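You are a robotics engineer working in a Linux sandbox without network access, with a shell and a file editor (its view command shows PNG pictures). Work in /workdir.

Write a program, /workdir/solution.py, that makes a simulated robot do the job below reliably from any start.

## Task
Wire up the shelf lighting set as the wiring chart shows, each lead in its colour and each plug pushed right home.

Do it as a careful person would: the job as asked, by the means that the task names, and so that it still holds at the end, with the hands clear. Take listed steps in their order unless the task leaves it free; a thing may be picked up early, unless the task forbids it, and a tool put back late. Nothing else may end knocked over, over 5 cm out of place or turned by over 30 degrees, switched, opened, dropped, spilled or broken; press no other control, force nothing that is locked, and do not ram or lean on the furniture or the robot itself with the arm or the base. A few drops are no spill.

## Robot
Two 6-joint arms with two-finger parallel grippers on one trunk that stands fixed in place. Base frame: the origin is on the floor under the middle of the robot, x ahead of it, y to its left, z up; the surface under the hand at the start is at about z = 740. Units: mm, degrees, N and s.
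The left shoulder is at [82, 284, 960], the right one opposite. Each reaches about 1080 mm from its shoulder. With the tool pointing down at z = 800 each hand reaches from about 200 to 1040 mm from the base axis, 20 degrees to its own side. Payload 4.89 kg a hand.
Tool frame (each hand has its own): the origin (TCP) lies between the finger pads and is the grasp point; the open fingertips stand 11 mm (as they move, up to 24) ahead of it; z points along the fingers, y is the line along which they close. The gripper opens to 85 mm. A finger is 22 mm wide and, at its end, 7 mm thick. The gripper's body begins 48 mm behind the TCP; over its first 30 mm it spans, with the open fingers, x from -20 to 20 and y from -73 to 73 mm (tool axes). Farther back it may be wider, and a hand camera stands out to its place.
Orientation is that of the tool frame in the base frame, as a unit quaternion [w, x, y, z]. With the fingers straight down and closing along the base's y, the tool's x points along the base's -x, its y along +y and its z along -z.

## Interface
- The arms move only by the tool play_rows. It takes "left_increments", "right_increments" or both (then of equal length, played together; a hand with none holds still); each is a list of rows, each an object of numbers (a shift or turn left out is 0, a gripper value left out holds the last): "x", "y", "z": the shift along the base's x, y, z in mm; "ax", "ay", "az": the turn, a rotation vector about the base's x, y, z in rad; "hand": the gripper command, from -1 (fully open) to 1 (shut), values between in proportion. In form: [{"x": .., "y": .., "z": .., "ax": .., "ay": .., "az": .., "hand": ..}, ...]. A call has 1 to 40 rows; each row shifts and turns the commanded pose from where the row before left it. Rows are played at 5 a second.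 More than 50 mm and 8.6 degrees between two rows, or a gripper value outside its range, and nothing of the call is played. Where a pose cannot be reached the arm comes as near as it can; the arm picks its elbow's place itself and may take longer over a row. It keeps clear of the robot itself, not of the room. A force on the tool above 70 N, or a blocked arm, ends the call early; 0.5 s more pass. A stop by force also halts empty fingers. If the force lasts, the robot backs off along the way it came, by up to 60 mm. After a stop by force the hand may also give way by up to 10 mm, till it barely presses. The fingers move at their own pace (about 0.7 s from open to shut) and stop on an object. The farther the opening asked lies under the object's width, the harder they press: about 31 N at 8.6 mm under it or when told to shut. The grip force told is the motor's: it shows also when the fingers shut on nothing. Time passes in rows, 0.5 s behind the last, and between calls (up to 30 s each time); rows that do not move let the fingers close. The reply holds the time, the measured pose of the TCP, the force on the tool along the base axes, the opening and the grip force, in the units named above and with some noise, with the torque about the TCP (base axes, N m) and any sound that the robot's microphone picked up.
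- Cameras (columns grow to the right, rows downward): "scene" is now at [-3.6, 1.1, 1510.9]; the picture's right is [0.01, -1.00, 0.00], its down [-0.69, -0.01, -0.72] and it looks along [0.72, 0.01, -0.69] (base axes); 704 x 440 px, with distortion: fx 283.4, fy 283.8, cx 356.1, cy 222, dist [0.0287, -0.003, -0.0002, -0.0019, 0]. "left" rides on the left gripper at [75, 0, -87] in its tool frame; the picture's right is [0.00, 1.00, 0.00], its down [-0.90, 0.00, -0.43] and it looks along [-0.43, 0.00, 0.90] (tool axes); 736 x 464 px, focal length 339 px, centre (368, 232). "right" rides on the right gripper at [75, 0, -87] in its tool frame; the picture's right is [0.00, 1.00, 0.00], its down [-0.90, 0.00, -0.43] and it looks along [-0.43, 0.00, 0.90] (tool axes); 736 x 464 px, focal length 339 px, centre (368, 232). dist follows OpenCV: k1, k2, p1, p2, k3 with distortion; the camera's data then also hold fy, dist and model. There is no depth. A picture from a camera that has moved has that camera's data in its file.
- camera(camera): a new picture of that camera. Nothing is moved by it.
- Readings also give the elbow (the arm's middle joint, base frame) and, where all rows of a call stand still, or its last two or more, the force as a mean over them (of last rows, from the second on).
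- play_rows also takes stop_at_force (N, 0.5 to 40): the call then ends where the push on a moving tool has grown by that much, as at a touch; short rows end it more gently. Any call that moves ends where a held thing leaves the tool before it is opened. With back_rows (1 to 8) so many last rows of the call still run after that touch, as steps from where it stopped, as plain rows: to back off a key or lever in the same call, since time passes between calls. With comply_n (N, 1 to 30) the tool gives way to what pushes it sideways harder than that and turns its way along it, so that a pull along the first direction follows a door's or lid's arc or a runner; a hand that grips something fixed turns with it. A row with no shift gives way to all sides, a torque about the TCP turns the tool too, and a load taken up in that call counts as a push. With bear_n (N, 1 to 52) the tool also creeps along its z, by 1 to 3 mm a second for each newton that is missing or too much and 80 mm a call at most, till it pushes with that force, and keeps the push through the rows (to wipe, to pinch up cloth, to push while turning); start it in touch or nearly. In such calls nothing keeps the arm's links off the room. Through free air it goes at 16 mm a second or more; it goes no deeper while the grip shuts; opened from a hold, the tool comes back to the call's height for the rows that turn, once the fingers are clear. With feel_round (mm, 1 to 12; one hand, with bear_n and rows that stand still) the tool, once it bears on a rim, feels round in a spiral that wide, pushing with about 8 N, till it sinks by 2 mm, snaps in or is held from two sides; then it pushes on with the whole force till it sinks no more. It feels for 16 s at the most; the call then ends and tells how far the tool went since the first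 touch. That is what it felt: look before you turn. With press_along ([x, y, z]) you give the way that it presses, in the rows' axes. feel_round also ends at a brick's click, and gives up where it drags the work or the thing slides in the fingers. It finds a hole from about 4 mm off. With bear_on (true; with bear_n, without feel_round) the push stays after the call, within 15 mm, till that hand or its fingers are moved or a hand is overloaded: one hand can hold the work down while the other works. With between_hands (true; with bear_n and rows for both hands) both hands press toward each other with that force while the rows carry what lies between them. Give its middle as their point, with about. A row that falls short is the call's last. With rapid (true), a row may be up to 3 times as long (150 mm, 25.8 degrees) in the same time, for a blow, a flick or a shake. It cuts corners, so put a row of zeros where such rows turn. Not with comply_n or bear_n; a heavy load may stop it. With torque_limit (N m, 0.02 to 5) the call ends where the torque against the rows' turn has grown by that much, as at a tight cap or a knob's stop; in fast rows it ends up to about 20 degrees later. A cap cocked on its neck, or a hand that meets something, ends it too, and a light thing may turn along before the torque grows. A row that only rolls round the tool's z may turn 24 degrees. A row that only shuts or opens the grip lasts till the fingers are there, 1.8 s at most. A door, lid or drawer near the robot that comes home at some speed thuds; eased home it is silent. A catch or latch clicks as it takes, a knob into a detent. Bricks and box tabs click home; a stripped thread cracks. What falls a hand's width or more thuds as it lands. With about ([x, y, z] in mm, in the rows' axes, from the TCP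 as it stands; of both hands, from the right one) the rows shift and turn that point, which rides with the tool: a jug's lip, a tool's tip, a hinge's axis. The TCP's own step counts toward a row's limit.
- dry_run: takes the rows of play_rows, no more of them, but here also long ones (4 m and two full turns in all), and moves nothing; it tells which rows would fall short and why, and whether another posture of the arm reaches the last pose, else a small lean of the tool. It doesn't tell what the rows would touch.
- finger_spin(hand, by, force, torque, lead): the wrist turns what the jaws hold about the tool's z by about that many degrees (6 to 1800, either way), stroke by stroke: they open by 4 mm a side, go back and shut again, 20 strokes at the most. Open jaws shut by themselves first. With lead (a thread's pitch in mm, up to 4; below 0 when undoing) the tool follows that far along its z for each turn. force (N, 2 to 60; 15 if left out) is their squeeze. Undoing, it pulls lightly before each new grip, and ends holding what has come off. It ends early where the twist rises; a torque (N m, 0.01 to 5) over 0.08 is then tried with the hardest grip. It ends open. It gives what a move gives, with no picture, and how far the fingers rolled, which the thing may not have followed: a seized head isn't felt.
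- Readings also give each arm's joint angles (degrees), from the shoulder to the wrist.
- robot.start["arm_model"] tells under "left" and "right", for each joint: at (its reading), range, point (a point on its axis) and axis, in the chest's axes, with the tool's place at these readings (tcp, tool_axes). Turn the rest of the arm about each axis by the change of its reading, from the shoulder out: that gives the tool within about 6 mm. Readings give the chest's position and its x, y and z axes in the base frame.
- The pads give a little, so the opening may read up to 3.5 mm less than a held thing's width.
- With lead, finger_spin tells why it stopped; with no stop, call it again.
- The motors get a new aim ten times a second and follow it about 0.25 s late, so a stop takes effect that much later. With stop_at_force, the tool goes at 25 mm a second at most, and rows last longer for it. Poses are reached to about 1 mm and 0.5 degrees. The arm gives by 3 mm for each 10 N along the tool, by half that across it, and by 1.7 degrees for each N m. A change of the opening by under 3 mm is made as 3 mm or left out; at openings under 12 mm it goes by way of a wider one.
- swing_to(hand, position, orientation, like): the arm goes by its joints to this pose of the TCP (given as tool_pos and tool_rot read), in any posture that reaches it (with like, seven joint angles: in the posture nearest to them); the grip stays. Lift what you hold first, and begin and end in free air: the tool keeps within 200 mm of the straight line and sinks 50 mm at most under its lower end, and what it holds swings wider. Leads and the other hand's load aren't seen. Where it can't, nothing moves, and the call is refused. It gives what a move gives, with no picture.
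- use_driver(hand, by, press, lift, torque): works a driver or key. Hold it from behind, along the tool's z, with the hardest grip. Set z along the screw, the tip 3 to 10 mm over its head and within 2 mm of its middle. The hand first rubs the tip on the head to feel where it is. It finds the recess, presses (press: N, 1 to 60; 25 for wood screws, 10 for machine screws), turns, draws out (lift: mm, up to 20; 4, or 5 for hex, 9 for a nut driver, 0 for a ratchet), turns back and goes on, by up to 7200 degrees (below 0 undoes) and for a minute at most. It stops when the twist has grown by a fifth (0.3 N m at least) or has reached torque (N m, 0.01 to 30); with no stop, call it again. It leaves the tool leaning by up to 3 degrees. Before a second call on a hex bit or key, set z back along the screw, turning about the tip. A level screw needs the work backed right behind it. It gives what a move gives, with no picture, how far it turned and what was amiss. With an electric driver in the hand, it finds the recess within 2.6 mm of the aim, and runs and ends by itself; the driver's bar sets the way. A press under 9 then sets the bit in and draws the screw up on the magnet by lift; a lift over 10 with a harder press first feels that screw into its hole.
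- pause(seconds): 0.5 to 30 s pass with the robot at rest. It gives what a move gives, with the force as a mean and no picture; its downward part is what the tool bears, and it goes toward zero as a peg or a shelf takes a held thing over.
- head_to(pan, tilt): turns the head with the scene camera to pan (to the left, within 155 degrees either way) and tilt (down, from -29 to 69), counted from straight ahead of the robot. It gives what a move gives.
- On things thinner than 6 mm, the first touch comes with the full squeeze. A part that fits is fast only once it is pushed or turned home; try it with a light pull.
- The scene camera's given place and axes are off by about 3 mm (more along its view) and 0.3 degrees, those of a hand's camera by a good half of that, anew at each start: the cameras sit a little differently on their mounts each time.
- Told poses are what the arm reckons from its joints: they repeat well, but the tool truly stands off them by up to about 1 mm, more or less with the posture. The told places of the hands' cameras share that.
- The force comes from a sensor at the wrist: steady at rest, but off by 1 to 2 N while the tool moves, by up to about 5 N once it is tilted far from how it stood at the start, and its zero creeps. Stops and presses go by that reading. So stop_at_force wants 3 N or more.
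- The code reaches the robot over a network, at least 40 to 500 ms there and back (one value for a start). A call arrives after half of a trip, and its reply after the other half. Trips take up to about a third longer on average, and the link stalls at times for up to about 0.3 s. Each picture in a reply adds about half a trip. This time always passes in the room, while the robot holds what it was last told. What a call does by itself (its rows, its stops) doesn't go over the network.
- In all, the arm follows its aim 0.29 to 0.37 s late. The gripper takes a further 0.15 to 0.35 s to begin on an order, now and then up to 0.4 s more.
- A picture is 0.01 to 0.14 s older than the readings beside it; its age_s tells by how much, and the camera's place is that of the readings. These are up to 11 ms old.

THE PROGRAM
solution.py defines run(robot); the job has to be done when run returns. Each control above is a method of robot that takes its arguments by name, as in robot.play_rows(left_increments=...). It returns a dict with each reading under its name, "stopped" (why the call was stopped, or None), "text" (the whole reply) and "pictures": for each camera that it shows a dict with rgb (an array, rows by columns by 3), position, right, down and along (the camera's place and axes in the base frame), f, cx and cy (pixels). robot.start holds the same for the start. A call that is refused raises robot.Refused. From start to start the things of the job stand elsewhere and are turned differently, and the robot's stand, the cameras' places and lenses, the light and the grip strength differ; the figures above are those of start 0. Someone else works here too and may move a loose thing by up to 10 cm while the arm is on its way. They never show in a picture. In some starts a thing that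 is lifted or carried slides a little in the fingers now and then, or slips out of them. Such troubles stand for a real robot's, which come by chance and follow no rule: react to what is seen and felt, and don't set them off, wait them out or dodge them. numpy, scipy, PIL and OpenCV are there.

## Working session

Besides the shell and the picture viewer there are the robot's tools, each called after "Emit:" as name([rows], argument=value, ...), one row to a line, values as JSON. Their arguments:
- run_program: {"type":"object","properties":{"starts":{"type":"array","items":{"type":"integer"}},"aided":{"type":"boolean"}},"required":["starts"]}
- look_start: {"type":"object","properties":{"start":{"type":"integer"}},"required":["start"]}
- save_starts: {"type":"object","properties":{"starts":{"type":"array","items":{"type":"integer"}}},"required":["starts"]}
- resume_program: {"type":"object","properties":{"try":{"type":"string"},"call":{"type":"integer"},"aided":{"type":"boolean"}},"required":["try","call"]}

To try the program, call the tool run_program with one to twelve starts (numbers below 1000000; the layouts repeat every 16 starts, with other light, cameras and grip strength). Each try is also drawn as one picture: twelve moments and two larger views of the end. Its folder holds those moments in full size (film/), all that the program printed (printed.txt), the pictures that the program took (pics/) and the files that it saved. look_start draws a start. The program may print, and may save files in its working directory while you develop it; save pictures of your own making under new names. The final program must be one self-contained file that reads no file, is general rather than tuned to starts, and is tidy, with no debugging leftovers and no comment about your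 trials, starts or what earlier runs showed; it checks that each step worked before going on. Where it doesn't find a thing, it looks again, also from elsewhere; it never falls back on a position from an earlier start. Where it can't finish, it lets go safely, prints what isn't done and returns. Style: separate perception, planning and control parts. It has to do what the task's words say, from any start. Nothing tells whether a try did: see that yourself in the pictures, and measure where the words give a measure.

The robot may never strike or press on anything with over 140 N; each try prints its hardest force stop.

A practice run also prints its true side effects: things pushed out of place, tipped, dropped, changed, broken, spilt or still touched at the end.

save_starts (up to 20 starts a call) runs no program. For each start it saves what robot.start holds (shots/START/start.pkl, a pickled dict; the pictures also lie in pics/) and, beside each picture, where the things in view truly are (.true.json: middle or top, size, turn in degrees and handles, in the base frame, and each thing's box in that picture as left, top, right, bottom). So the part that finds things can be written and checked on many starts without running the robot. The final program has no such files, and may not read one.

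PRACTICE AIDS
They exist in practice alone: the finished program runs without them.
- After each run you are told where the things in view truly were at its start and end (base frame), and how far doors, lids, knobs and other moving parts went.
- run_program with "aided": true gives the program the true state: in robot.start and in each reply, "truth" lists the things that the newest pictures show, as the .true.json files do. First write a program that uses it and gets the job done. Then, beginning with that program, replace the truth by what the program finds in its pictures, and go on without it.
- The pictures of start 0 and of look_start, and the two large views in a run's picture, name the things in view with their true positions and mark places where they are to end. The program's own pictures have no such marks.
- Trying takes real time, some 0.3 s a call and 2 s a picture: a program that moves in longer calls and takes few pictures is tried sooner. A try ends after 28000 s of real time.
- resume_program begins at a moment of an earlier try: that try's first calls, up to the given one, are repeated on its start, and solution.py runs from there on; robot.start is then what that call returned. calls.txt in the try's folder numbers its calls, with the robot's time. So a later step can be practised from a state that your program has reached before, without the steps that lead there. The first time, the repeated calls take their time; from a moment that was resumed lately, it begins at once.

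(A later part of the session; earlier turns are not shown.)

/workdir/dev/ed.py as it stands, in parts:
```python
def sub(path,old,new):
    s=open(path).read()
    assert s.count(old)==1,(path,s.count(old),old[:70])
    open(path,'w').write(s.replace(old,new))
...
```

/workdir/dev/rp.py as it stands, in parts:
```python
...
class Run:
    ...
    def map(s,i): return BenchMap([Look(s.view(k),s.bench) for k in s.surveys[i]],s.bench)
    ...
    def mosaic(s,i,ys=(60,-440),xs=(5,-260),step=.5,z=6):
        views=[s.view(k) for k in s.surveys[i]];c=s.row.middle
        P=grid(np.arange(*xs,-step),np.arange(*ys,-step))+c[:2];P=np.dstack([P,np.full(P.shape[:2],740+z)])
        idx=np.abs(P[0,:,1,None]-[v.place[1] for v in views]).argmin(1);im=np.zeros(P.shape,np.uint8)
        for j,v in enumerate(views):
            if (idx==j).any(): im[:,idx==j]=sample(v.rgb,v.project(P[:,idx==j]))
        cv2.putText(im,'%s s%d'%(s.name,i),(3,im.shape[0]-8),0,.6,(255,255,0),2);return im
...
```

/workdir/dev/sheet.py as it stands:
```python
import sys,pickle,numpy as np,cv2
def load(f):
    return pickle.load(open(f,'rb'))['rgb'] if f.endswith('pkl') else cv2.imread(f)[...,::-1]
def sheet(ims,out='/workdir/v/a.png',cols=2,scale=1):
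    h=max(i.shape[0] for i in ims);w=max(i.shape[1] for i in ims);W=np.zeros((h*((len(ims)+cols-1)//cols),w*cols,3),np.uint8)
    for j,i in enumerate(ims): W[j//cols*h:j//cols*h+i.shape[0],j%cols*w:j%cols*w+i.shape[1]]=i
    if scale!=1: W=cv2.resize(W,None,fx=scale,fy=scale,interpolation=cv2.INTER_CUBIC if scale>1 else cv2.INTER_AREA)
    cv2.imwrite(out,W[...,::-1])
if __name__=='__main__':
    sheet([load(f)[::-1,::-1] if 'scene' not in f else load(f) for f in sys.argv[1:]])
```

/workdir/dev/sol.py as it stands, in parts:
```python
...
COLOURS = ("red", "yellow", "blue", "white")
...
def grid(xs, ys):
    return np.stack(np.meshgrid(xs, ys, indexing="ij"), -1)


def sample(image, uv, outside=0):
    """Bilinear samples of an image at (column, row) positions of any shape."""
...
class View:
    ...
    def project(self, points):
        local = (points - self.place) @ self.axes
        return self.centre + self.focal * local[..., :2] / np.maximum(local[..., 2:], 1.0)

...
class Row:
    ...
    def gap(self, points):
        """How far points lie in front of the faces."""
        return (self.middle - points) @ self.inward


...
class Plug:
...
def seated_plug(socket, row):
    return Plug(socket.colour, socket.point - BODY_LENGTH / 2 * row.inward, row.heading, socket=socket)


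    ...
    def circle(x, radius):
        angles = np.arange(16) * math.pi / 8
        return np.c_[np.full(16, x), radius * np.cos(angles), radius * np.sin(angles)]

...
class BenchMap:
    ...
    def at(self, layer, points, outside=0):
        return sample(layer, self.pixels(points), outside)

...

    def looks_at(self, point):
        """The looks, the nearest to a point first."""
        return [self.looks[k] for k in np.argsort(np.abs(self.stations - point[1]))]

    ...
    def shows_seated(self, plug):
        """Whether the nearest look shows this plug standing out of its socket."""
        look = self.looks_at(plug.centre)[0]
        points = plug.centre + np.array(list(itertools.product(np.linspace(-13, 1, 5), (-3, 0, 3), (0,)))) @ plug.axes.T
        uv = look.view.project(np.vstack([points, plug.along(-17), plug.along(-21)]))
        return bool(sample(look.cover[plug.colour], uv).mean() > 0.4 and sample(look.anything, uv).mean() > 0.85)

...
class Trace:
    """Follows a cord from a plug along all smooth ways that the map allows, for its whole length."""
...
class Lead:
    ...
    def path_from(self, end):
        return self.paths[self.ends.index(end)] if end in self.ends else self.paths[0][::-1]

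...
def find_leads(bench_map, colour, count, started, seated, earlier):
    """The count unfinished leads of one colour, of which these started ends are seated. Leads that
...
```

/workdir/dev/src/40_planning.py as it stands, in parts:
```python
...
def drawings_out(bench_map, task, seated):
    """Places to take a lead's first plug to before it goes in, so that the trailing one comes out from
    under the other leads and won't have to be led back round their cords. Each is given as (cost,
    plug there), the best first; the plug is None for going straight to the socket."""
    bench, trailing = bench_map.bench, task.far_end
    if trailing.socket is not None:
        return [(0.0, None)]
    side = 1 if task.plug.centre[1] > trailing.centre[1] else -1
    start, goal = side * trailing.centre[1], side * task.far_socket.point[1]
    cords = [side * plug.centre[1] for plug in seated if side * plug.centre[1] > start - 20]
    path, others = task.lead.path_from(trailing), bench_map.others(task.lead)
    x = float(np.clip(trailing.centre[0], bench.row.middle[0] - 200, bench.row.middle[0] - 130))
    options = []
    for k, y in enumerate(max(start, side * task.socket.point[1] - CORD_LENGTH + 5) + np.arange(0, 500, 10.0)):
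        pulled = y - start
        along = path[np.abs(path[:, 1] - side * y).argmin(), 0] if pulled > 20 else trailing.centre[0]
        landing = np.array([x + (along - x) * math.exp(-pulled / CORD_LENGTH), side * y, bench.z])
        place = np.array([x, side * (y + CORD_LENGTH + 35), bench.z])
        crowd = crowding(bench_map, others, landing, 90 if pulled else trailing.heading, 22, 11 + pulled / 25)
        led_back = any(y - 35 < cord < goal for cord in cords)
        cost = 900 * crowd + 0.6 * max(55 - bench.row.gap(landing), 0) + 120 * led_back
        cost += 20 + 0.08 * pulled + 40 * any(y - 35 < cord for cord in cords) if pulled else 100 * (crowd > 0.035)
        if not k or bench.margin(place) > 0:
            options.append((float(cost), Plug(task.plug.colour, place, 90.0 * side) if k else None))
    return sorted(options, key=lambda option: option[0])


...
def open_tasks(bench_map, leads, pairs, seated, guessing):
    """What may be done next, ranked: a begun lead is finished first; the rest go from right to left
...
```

Emit:
resume_program(try="027_start213", call=509, aided=false)

```text
start 213: the program ran to its end; ended at 867 s after 2 calls; force stops 0; side effects: lt lead3 b is still touched; lt lead7 is still touched; picture: runs/028_start213/film.png
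truly, at the start (base frame, mm): red lead middle [685.0, -21.0, 743.0]; red plug middle [705.0, 237.0, 746.0], turned -1.0 degrees; red plug middle [678.0, -280.0, 748.0], turned -172.0 degrees; yellow lead middle [757.0, 97.0, 743.0]; yellow plug middle [787.0, 358.0, 746.0], turned -8.0 degrees; yellow plug middle [733.0, -165.0, 749.0], turned 174.0 degrees; blue lead middle [823.0, 30.0, 745.0]; blue plug middle [858.0, 288.0, 746.0], turned 179.0 degrees; blue plug middle [807.0, -224.0, 746.0], turned 19.0 degrees; white lead middle [682.0, -3.0, 743.0]; white plug middle [643.0, 251.0, 746.0], turned -2.0 degrees; white plug middle [740.0, -257.0, 746.0], turned -169.0 degrees; white lead middle [709.0, -192.0, 744.0]; white plug middle [716.0, 58.0, 747.0], turned 22.0 degrees; white plug middle [680.0, -448.0, 746.0], turned 176.0 degrees; white lead middle [817.0, -36.0, 743.0]
truly, at the end (base frame, mm): red lead middle [678.0, -21.0, 743.0]; red plug middle [705.0, 237.0, 746.0], turned -1.0 degrees; yellow lead middle [758.0, 97.0, 743.0]; yellow plug middle [787.0, 358.0, 746.0], turned -8.0 degrees; yellow plug middle [737.0, -166.0, 746.0], turned 175.0 degrees; blue lead middle [756.0, 77.0, 749.0]; blue plug middle [883.0, 145.0, 764.0], turned 90.0 degrees; blue plug middle [794.0, -105.0, 746.0], turned -27.0 degrees; white lead middle [769.0, -211.0, 751.0]; white plug middle [881.0, -50.0, 764.0], turned -90.0 degrees; white lead middle [756.0, -141.0, 749.0]; white plug middle [881.0, -85.0, 764.0], turned -90.0 degrees; white plug middle [881.0, -230.0, 764.0], turned -90.0 degrees; white lead middle [825.0, -239.0, 748.0]; white plug middle [881.0, -118.0, 764.0], turned -95.0 degrees; white lead middle [805.0, -192.0, 755.0]
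None
clock: 866.4
left_tool_pos: [540.6, 578.8, 1020.3]
left_tool_rot: [0.0, 0.0, 1.0, 0.002]
left_force: [-0.4, 0.4, -0.3]
left_mean force: [-0.85, 0.5, 0.03]
left_ft_torque: [-0.05, -0.06, 0.0]
left_grip_width: 85.3
left_gripper_force: 0.0
left_joint angles: [-33.5, 2.1, 0.0, 106.1, 108.4, 90.2, -33.5]
left_elbow: [77.1, 423.1, 1385.0]
right_tool_pos: [808.1, -87.8, 776.4]
right_tool_rot: [0.058, 0.823, 0.561, -0.076]
right_force: [1.3, -0.2, 11.3]
right_mean force: [1.83, -0.87, 3.27]
right_ft_torque: [0.03, 0.2, 0.01]
right_grip_width: 2.9
right_gripper_force: 26.8
right_joint angles: [17.2, 61.5, 0.0, 49.1, 104.1, 98.9, 129.2]
right_elbow: [415.0, -303.0, 1163.0]
right joints allow a turn about the tool's z of: [40.0, -300.0]
chest position: [0.0, -0.1, 960.0]
chest axes: [[1.0, 0.0, 0.0001], [0.0, 1.0, -0.0001], [-0.0001, 0.0001, 1.0]]
head pan, tilt: [-9.4, 37.7]
heard: pop
```

```bash
cd /workdir; cp dev/rel_v2.py solution.py; ls -t runs | head -2; ls runs/$(ls -t runs | head -1)/pics | tail -6
```

```text
028_start213
027_start213
563_right.json
563_right.png
564_scene.json
564_scene.png
```

```bash
cd /workdir; cat > solution.py <<'E'
def run(robot):
    def show(r):
        print(r.get("stopped"),[ (k,r.get(k)) for k in ("right_tool_pos","right_force","right_grip_width","right_gripper_force","heard")])
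    show(robot.start)
    robot.camera(camera="right")
    show(robot.play_rows(right_increments=[{"hand":1-2*14/85},{}]))
    robot.camera(camera="right")
    show(robot.play_rows(right_increments=[{"hand":1.0},{}]))
    robot.camera(camera="right")
E
```

```text
(no output)
```

Emit:
resume_program(try="027_start213", call=507, aided=false)

```text
start 213: the program ran to its end; ended at 867 s after 5 calls; force stops 0; side effects: lt lead3 b is still touched; lt lead7 is still touched; picture: runs/029_start213/film.png
truly, at the start (base frame, mm): red lead middle [685.0, -21.0, 743.0]; red plug middle [705.0, 237.0, 746.0], turned -1.0 degrees; red plug middle [678.0, -280.0, 748.0], turned -172.0 degrees; yellow lead middle [757.0, 97.0, 743.0]; yellow plug middle [787.0, 358.0, 746.0], turned -8.0 degrees; yellow plug middle [733.0, -165.0, 749.0], turned 174.0 degrees; blue lead middle [823.0, 30.0, 745.0]; blue plug middle [858.0, 288.0, 746.0], turned 179.0 degrees; blue plug middle [807.0, -224.0, 746.0], turned 19.0 degrees; white lead middle [682.0, -3.0, 743.0]; white plug middle [643.0, 251.0, 746.0], turned -2.0 degrees; white plug middle [740.0, -257.0, 746.0], turned -169.0 degrees; white lead middle [709.0, -192.0, 744.0]; white plug middle [716.0, 58.0, 747.0], turned 22.0 degrees; white plug middle [680.0, -448.0, 746.0], turned 176.0 degrees; white lead middle [817.0, -36.0, 743.0]
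truly, at the end (base frame, mm): red lead middle [678.0, -21.0, 743.0]; red plug middle [705.0, 237.0, 746.0], turned -1.0 degrees; yellow lead middle [758.0, 97.0, 743.0]; yellow plug middle [787.0, 358.0, 746.0], turned -8.0 degrees; yellow plug middle [737.0, -166.0, 746.0], turned 175.0 degrees; blue lead middle [756.0, 81.0, 749.0]; blue plug middle [883.0, 145.0, 764.0], turned 90.0 degrees; blue plug middle [803.0, -97.0, 747.0], turned -23.0 degrees; white lead middle [769.0, -211.0, 751.0]; white plug middle [881.0, -50.0, 764.0], turned -90.0 degrees; white lead middle [756.0, -140.0, 749.0]; white plug middle [881.0, -84.0, 764.0], turned -91.0 degrees; white plug middle [881.0, -230.0, 764.0], turned -90.0 degrees; white lead middle [828.0, -236.0, 748.0]; white plug middle [881.0, -118.0, 764.0], turned -96.0 degrees; white lead middle [809.0, -196.0, 751.0]
None [('right_tool_pos', [807.2, -88.5, 772.3]), ('right_force', [0.5, -0.1, 1.4]), ('right_grip_width', 18.0), ('right_gripper_force', 0.1), ('heard', None)]
None [('right_tool_pos', [807.1, -88.7, 771.4]), ('right_force', [0.8, -0.9, 1.2]), ('right_grip_width', 15.1), ('right_gripper_force', 3.3), ('heard', None)]
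None [('right_tool_pos', [807.1, -88.8, 772.4]), ('right_force', [1.0, -0.3, 2.7]), ('right_grip_width', 13.7), ('right_gripper_force', 26.6), ('heard', None)]
```

```bash
cd /workdir; cp dev/rel_v2.py solution.py; d=runs/$(ls -t runs | head -1); ls $d/pics | tail -8; cd dev; python - <<E
from rp import *
r=Run('027_213')
fs=sorted(glob.glob('../$d/pics/*right.png'))[-3:]
ims=[cv2.imread(f)[...,::-1] for f in [r.pics[186][3]]+fs]
sheet([cv2.resize(np.ascontiguousarray(i[100:400,168:568]),None,fx=2,fy=2) for i in ims],cols=2)
E
```

```text
561_right.json
561_right.png
563_right.json
563_right.png
565_right.json
565_right.png
```

View /workdir/v/a.png

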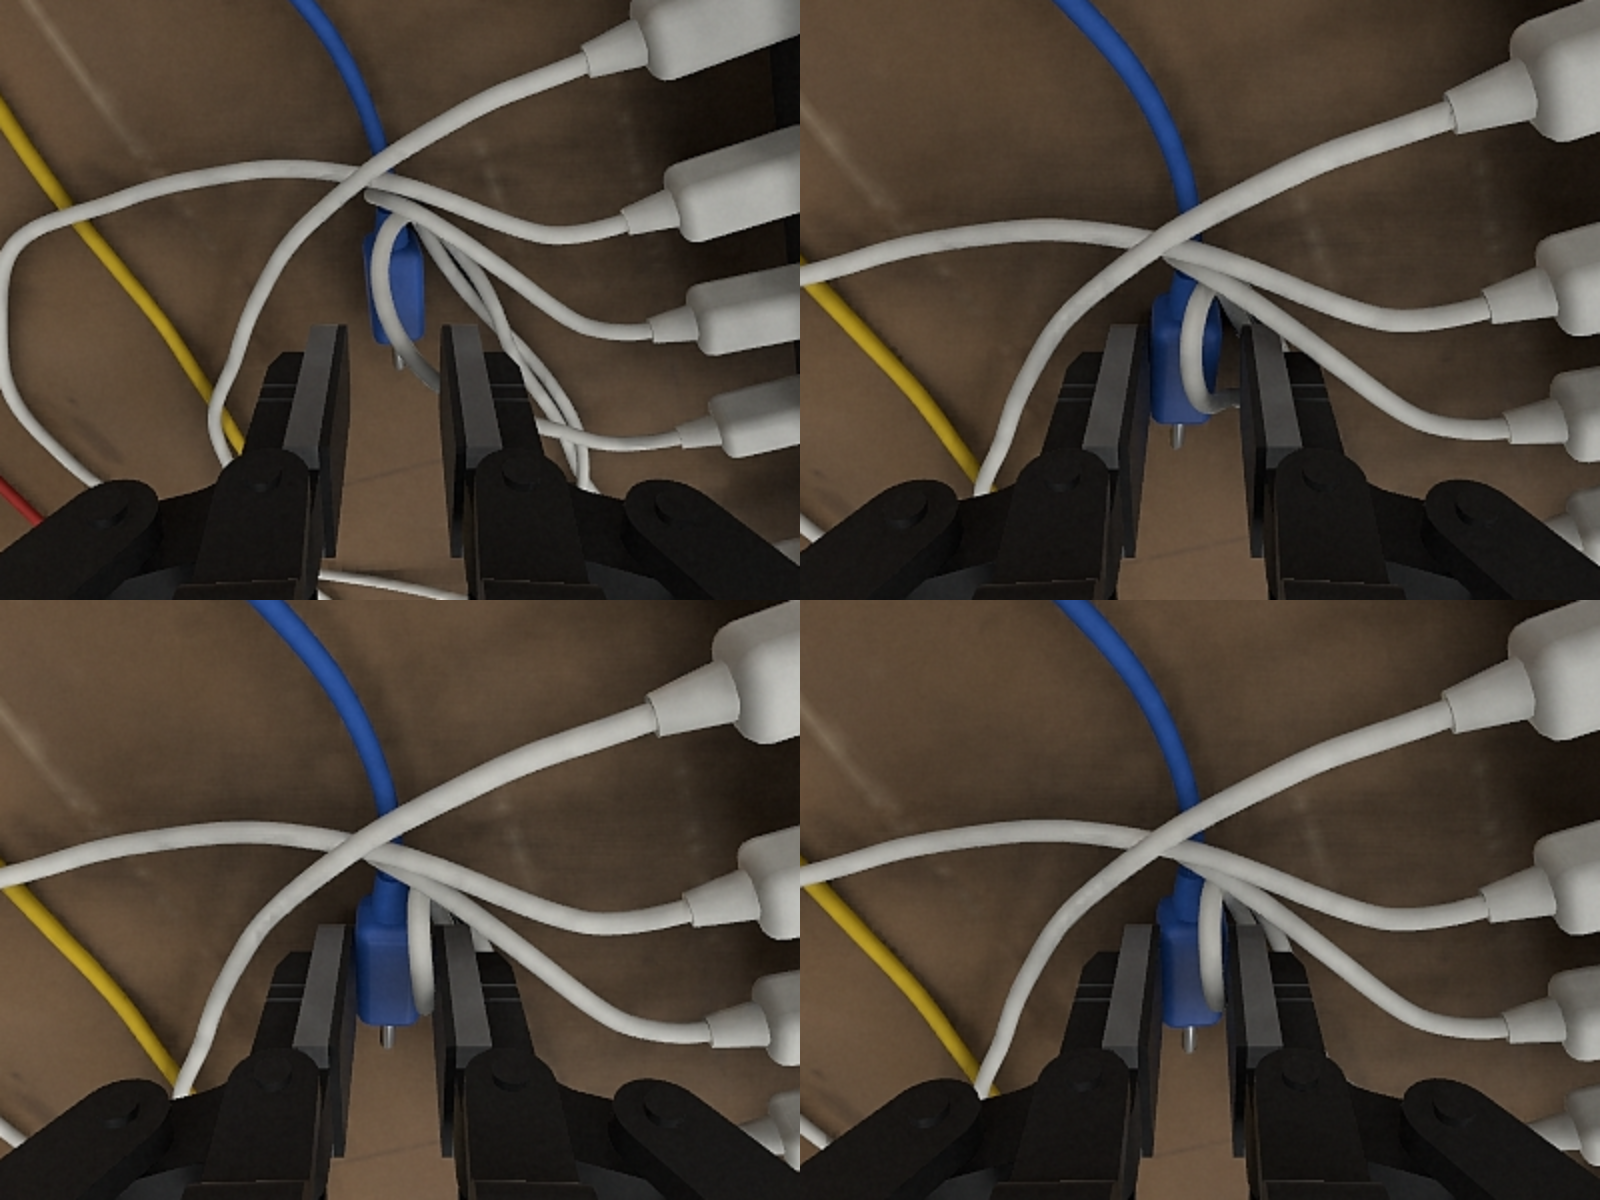

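```bash
cd /workdir/dev; cp -r src src_v5; cat ed.py | head -30; cat build.sh; cat > t42.py <<'E'
from rp import *
def overs(m,lead,end,colours):
    path=lead.path_from(end)
    steps=np.arange(0,len(path)-1,1/6)
    fine=np.c_[np.interp(steps,np.arange(len(path)),path[:,0]),np.interp(steps,np.arange(len(path)),path[:,1])]
    own=m.at(cv2.dilate(m.cover[lead.colour],np.ones((3,3),np.uint8)),fine)
    foreign=m.at(sum(m.cover[c] for c in colours),fine)
    return fine,own,foreign
ims=[]
for name in sys.argv[1:]:
    r=Run(name);m=r.map(0);c=r.row.middle
    leads=find_leads(m,'white',4,[],[],[])
    im=r.mosaic(0,step=.8,ys=(330,-400),xs=(5,-290),z=3);out=[]
    for l in leads:
        end=max(l.ends,key=lambda e:e.centre[1])
        fine,own,foreign=overs(m,l,end,('red','yellow','blue'))
        hit=(foreign>0.6)&(own<0.5)
        lab,n=ndimage.label(hit)
        out.append([(int(fine[lab==k+1][:,1].mean()-c[1]),int((lab==k+1).sum())) for k in range(n)])
        for p in fine[hit]: cv2.circle(im,(int((330-(p[1]-c[1]))/.8),int((5-(p[0]-c[0]))/.8)),12,(0,255,0),1)
    print(name,r.bench.extent-c[[0,1,1]],out);ims.append(im)
sheet(ims,cols=2)
E
python t42.py 026_200 026_201 026_202 026_203 026_204 026_205 026_206 026_207; cp ../v/a.png ../v/b.png; python t42.py 027_208 027_209 027_210 027_211 027_212 027_213 027_214 027_215
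```

```text
def sub(path,old,new):
    s=open(path).read()
    assert s.count(old)==1,(path,s.count(old),old[:70])
    open(path,'w').write(s.replace(old,new))
def block(path,first,after,new):
    s=open(path).read();a=s.index(first);b=s.index(after,a+1) if after else len(s)
    open(path,'w').write(s[:a]+new+s[b:])
V='src/30_lead_vision.py';P='src/40_planning.py';S='src/60_skills.py';J='src/70_job.py';H='src/00_head.py';R='src/50_rig.py';G='src/10_geometry.py';U='src/20_setup_vision.py'
#!/bin/bash
cd /workdir/dev; (cat src/00_head.py; echo "from dbg import log"; cat src/[1-9]*.py) > sol.py
cat > ../solution.py <<'G'
import sys; sys.path.insert(0,'/workdir/dev')
import sol,dbg
def run(robot): dbg.guarded(lambda: sol.run(dbg.Counted(robot)))
G
python -m pyflakes sol.py 2>/dev/null
026_200 [-291. -633.  660.] [[(-8, 1)], [(36, 2)], [], []]
026_201 [-291. -634.  661.] [[], [], [], []]
026_202 [-293. -635.  660.] [[(-79, 1)], [], [(172, 4)], []]
026_203 [-292. -633.  662.] [[(-40, 3)], [], [], []]
026_204 [-290. -633.  661.] [[], [], [(-68, 4)], []]
026_205 [-292. -632.  660.] [[], [], [], []]
026_206 [-292. -635.  660.] [[(-115, 8)], [], [], []]
026_207 [-293. -635.  659.] [[], [], [], []]
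027_208 [-291. -633.  659.] [[], [], [], []]
027_209 [-291. -633.  658.] [[], [], [], []]
027_210 [-291. -634.  661.] [[(-235, 8)], [], [(37, 10), (-90, 10)], []]
027_211 [-292. -633.  660.] [[], [], [], [(20, 11)]]
027_212 [-292. -633.  660.] [[], [], [], [(91, 1)]]
027_213 [-291. -633.  659.] [[(48, 3)], [], [(-105, 16)], []]
027_214 [-291. -633.  660.] [[], [], [], []]
027_215 [-291. -634.  659.] [[], [(30, 2)], [], []]
```

View /workdir/v/a.png

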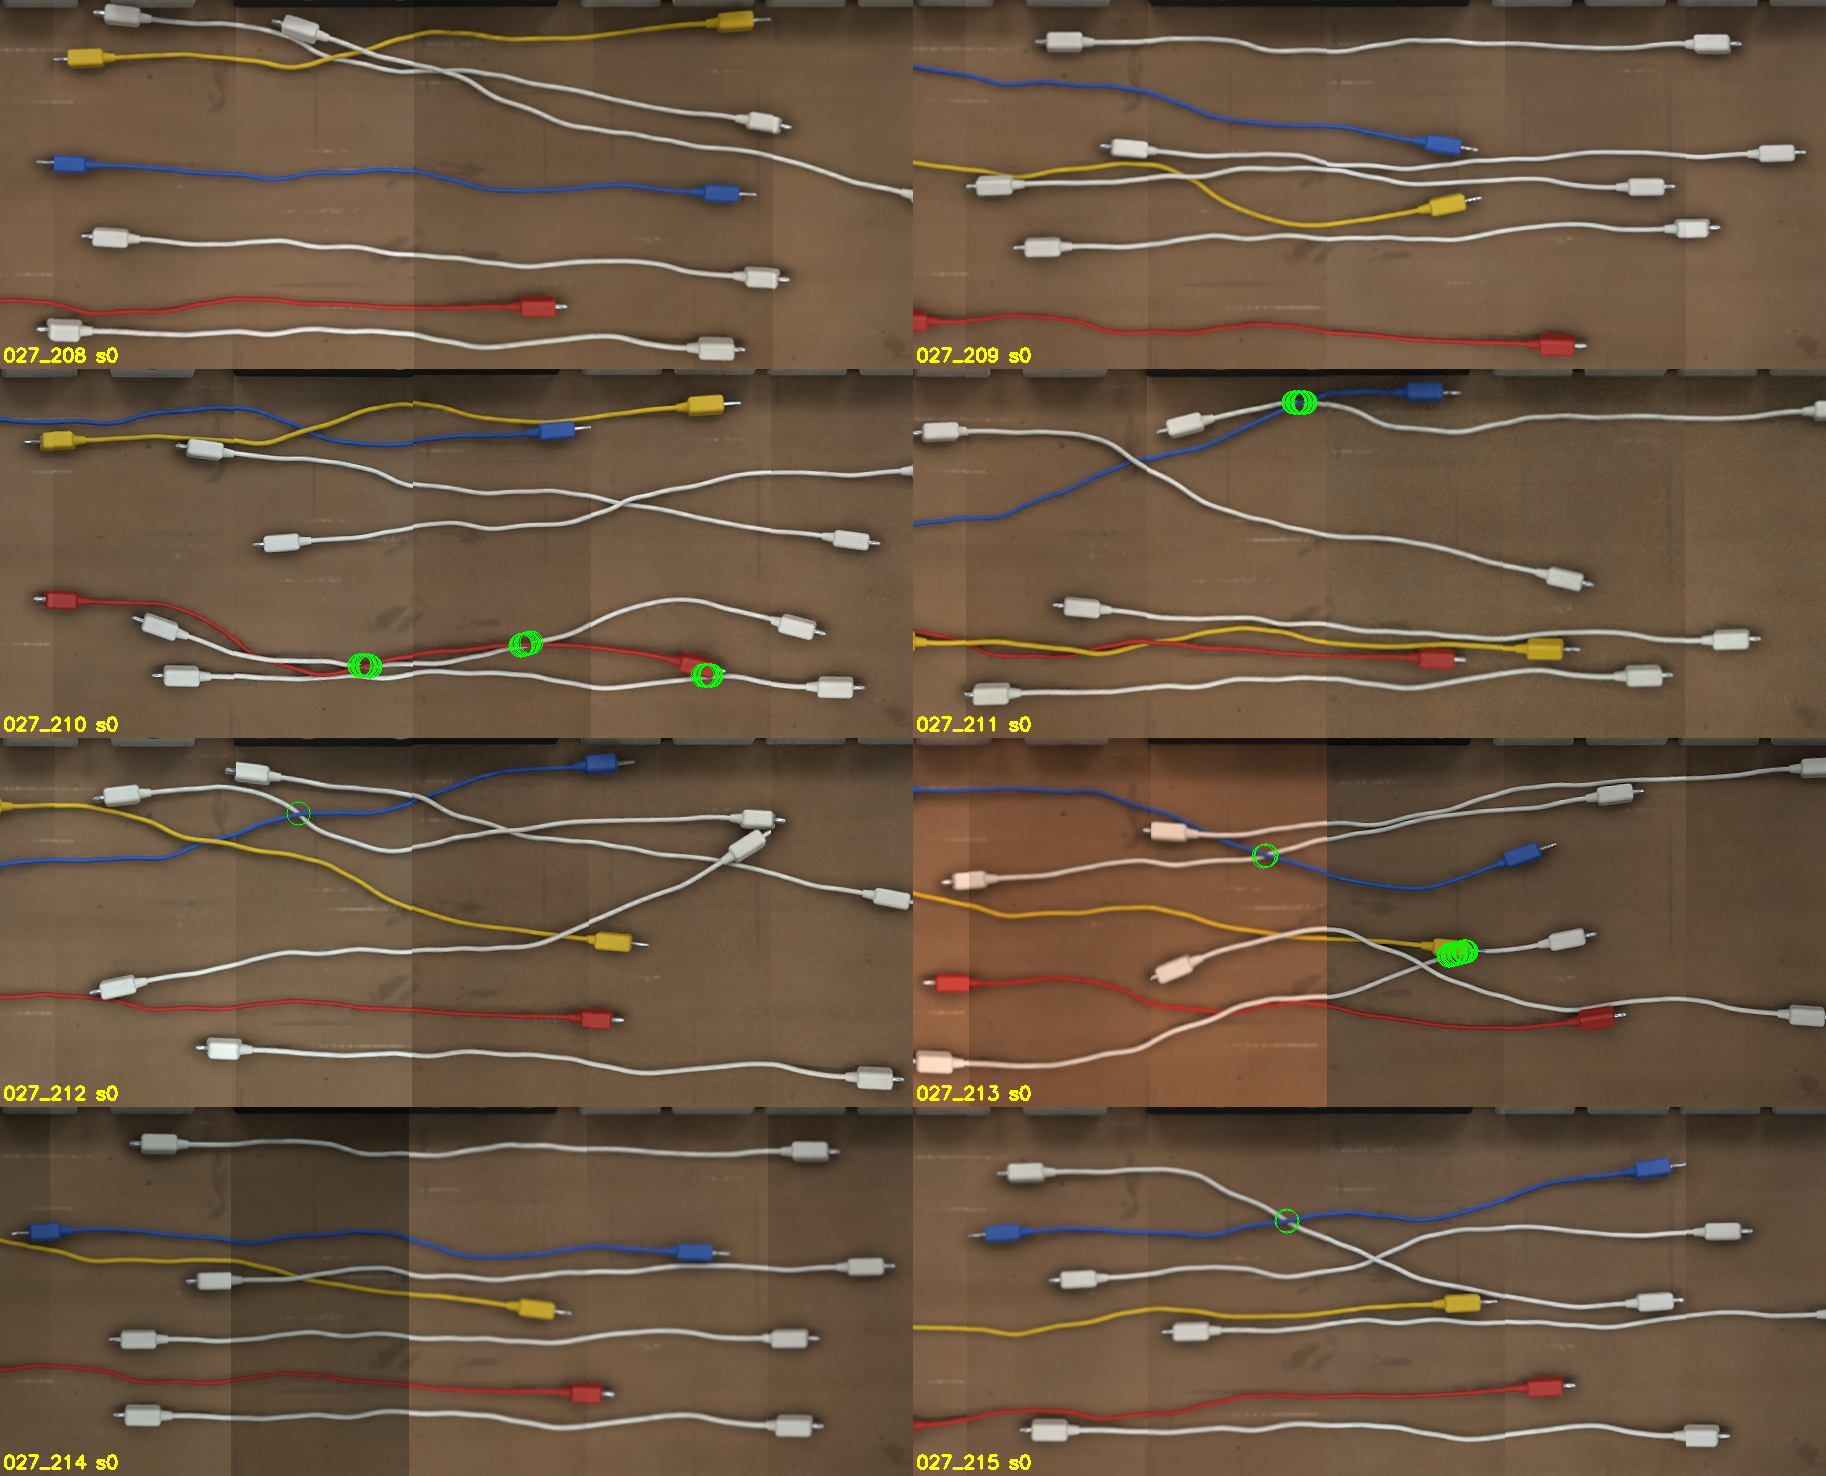

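```bash
cd /workdir/dev; python - <<'E'
from rp import *
ims=[]
for name,sel in (('027_213',(1,2,3,4,5,6)),('026_200',(1,2,3,4,5,6)),('027_212',(1,2,3,4,5,6,7,8,9))):
    r=Run(name);ims+=[r.mosaic(i,step=1.1,ys=(260,-420),xs=(5,-255)) for i in sel]
sheet(ims,cols=3)
E
```

```text
(no output)
```

View /workdir/v/a.png

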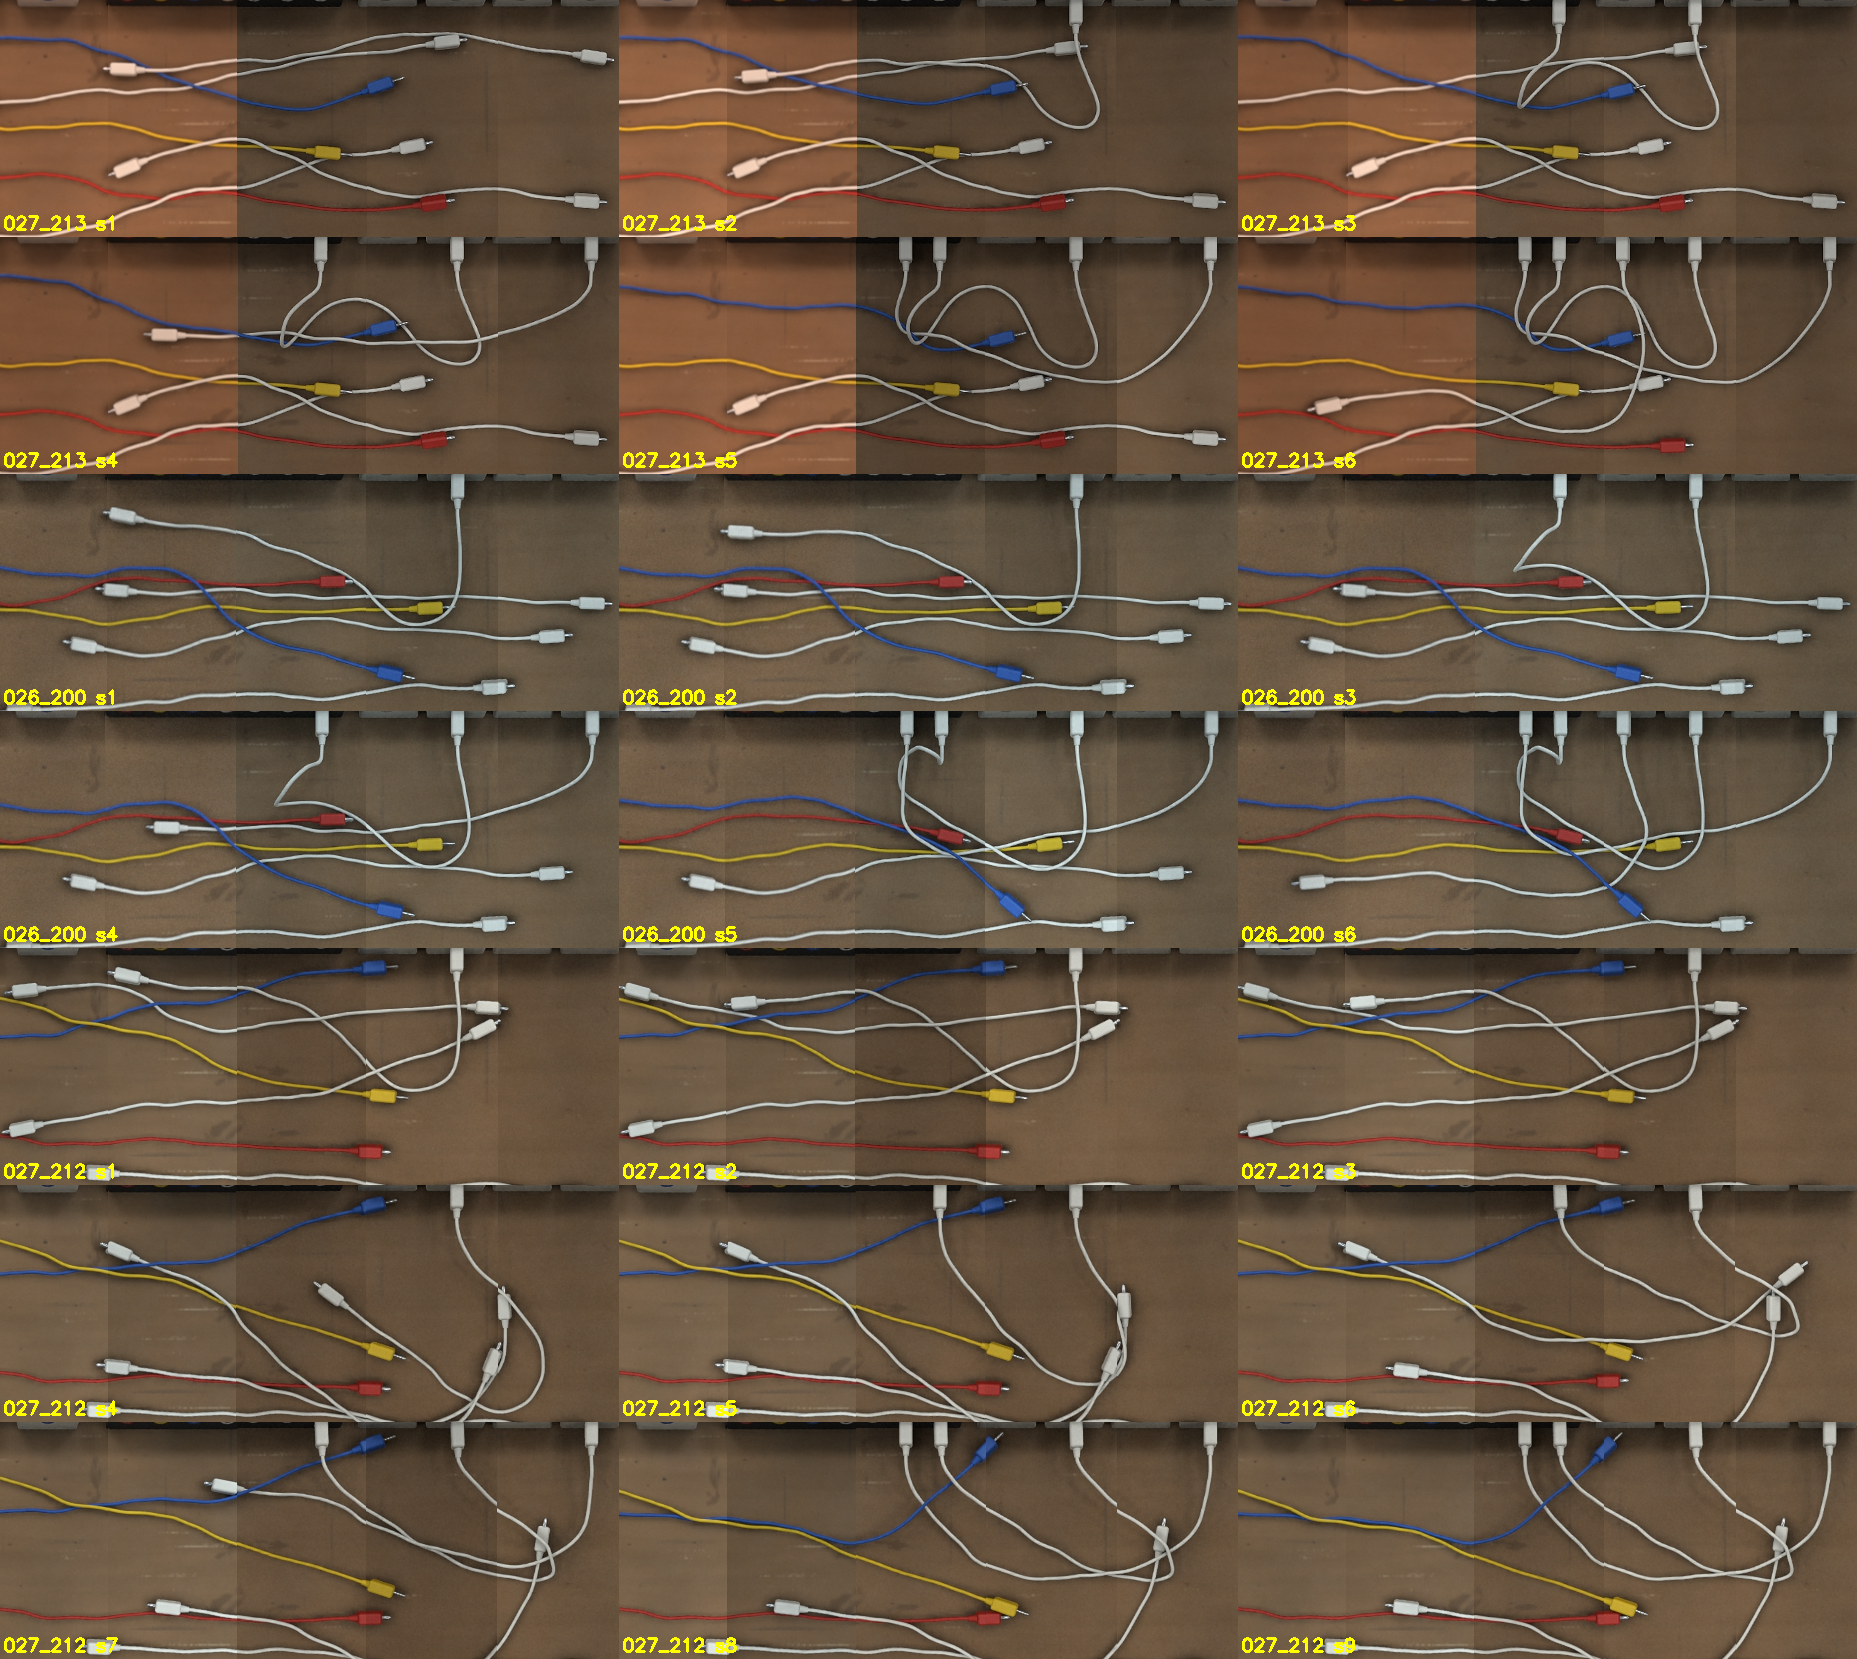

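```bash
cd /workdir/dev; cat > t42.py <<'E'
from rp import *
crops=[]
for name in sys.argv[1:]:
    r=Run(name);m=r.map(0);c=r.row.middle
    for l in find_leads(m,'white',4,[],[],[]):
        path=l.paths[0]
        fine=ndimage.zoom(path,(6,1),order=1)
        own=m.at(m.cover['white'],fine);foreign=m.at(m.anything-m.cover['white'],fine)
        near=m.at(cv2.dilate(m.anything-m.cover['white'],np.ones((7,7),np.uint8)),fine)>0.7
        lab,n=ndimage.label(near)
        for k in range(n):
            sel=np.flatnonzero(lab==k+1);d=ndimage.uniform_filter1d(foreign-own,3)[sel];j=sel[d.argmax()]
            if d.max()<-0.7: continue
            p=fine[j];v=m.looks_at(np.r_[p,0])[0].view
            P=grid(np.arange(18,-18,-.25),np.arange(18,-18,-.25))+p;P=np.dstack([P,np.full(P.shape[:2],743.)])
            im=sample(v.rgb,v.project(P)).copy();cv2.putText(im,'%s %.2f'%(name[-3:],d.max()),(2,14),0,.55,(0,255,0),2);cv2.circle(im,(72,72),1,(0,255,0),-1)
            crops.append((d.max(),im))
crops.sort(key=lambda c:-c[0]);sheet([c[1] for c in crops],cols=10)
E
python t42.py 026_20{0,1,2,3,4,5,6,7} 027_2{08,09,10,11,12,13,14,15}
```

```text
(no output)
```

View /workdir/v/a.png

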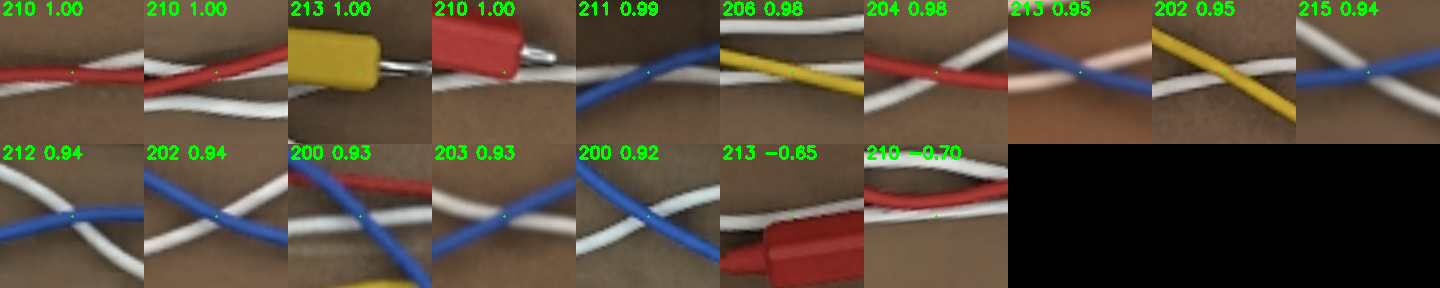

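```bash
cd /workdir/dev; grep -n "def drawings_out" -A32 src/40_planning.py | grep -n "log" ; python - <<'E'
from ed import *
sub(V,'''    def looks_at(self, point):''','''    def crossings(self, lead):
        """The places where something of another colour lies on a lead's cord."""
        path = ndimage.zoom(lead.paths[0], (Trace.STEP, 1), order=1)
        foreign = self.at(self.anything - 2 * self.cover[lead.colour], path)
        labels, count = ndimage.label(ndimage.uniform_filter1d(foreign, 3) > 0.5)
        return [path[labels == k + 1].mean(0) for k in range(count)]

    def looks_at(self, point):''')
sub(P,'''    path, others = task.lead.path_from(trailing), bench_map.others(task.lead)
    x = float''','''    crossings = np.array([side * place[1] for place in bench_map.crossings(task.lead)])
    path, others = task.lead.path_from(trailing), bench_map.others(task.lead)
    x = float''')
sub(P,'''        cost = 900 * crowd + 0.6 * max(55 - bench.row.gap(landing), 0) + 120 * led_back
''','''        held_down = np.clip((crossings + 70 - y) / 35, 0, 1).sum()
        cost = 900 * crowd + 0.6 * max(55 - bench.row.gap(landing), 0) + 120 * led_back + 130 * held_down
''')
E
./build.sh; cat > t43.py <<'E'
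from rp import *
for name,i in [a.split(':') for a in sys.argv[1:]]:
    r=Run(name);m=r.map(int(i));c=r.row.middle
    seated=[p for p in (seated_plug(s,r.row) for s in r.row.sockets) if m.shows_seated(p)]
    taken={p.socket for p in seated};leads=[]
    for col in COLOURS:
        pairs=[p for p in r.pairs if p[0].colour==col and not set(p)<=taken]
        started=[p for p in seated if any(p.socket in q for q in pairs)]
        if pairs: leads+=find_leads(m,col,len(pairs),started,seated,[])
    for t in sorted(open_tasks(m,leads,r.pairs,seated,False),key=lambda t:t.rank)[:2]:
        d=drawings_out(m,t,seated)
        print(name,i,t.plug.colour,t.socket.name,'cross',[int(p[1]-c[1]) for p in m.crossings(t.lead)],[(int(k),v and int(v.centre[1]-c[1]-np.sign(v.heading)*512)) for k,v in d[:2]],'straight',[int(k) for k,v in d if v is None])
E
python t43.py 027_213:3 027_213:10 026_200:3 026_200:5 027_212:0 026_202:0 026_202:2 026_202:8 026_202:10 027_215:0 027_215:2 027_215:8 027_214:9
```

```text
027_213 3 white LIGHT D cross [41] [(166, -116), (180, -106)] straight [207]
027_213 3 white LIGHT D cross [-105] [(249, 63), (255, 43)] straight [261]
027_213 10 blue DIMMER cross [2, -14, -46, -58, -71, -118] [(39, 79), (40, 89)] straight [905]
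027_213 10 yellow SENSOR cross [-59, -22] [(32, 50), (32, 60)] straight [525]
026_200 3 white LIGHT D cross [35] [(237, None), (257, -36)] straight [237]
026_200 3 white LIGHT D cross [-8] [(151, -116), (183, -106)] straight [196]
026_200 5 white LIGHT A cross [-112] [(131, None), (192, 150)] straight [131]
026_200 5 white LIGHT A cross [] [(63, 199), (64, 189)] straight [154]
027_212 0 white LIGHT B cross [] [(37, -93), (38, -103)] straight [40]
027_212 0 white LIGHT B cross [91] [(39, -8), (40, -18)] straight [194]
026_202 0 white LIGHT B cross [-78] [(152, 115), (153, 105)] straight [313]
026_202 0 white LIGHT B cross [] [(0, None), (20, 116)] straight [0]
026_202 2 white LIGHT D cross [] [(63, None), (64, 73)] straight [63]
026_202 2 white LIGHT D cross [172] [(77, None), (78, 73)] straight [77]
026_202 8 blue DIMMER cross [7, -9, -35, -96, -114] [(47, 80), (48, 90)] straight [795]
026_202 8 yellow SENSOR cross [13] [(45, 86), (46, 96)] straight [314]
026_202 10 yellow SENSOR cross [38] [(87, 116), (88, 126)] straight [386]
026_202 10 yellow SENSE cross [38] [(133, -34), (148, -44)] straight [264]
027_215 0 white LIGHT B cross [] [(0, None), (20, 188)] straight [0]
027_215 0 white LIGHT B cross [] [(93, 97), (126, 87)] straight [142]
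027_215 2 white LIGHT D cross [] [(174, 4), (177, -5)] straight [191]
027_215 2 white LIGHT D cross [30] [(112, -45), (135, -35)] straight [305]
027_215 8 blue DIMMER cross [-1, -15, -27, -64, -166] [(46, 71), (47, 81)] straight [908]
027_215 8 blue DIM cross [-1, -15, -27, -64, -166] [(365, -112), (410, -102)] straight [650]
027_214 9 blue DIMMER cross [-192, -158, -81, -26, -4] [(61, 64), (87, 54)] straight [999]
027_214 9 yellow SENSOR cross [1, -54] [(34, 73), (34, 83)] straight [637]
```

```bash
cd /workdir/dev; sed -i 's/130 \* held_down/200 * held_down/' src/40_planning.py; ./build.sh; cat rep.sh
```

```text
#!/bin/bash
for d in /workdir/runs/$1_start*; do echo "== ${d##*/} steps $(grep -c STEP $d/log.txt) rake $(grep -c 'STEP rake' $d/log.txt) tow $(grep -c 'STEP tow' $d/log.txt) put $(grep -c 'put down' $d/log.txt)"; grep -E "MISHAP|UNSEATED|SHORT|PAIRS|TRUE OUT|NO |CRASH|Giving|HEARD|STOPPED|TEXT|press again" $d/log.txt | cut -c1-190; done
```

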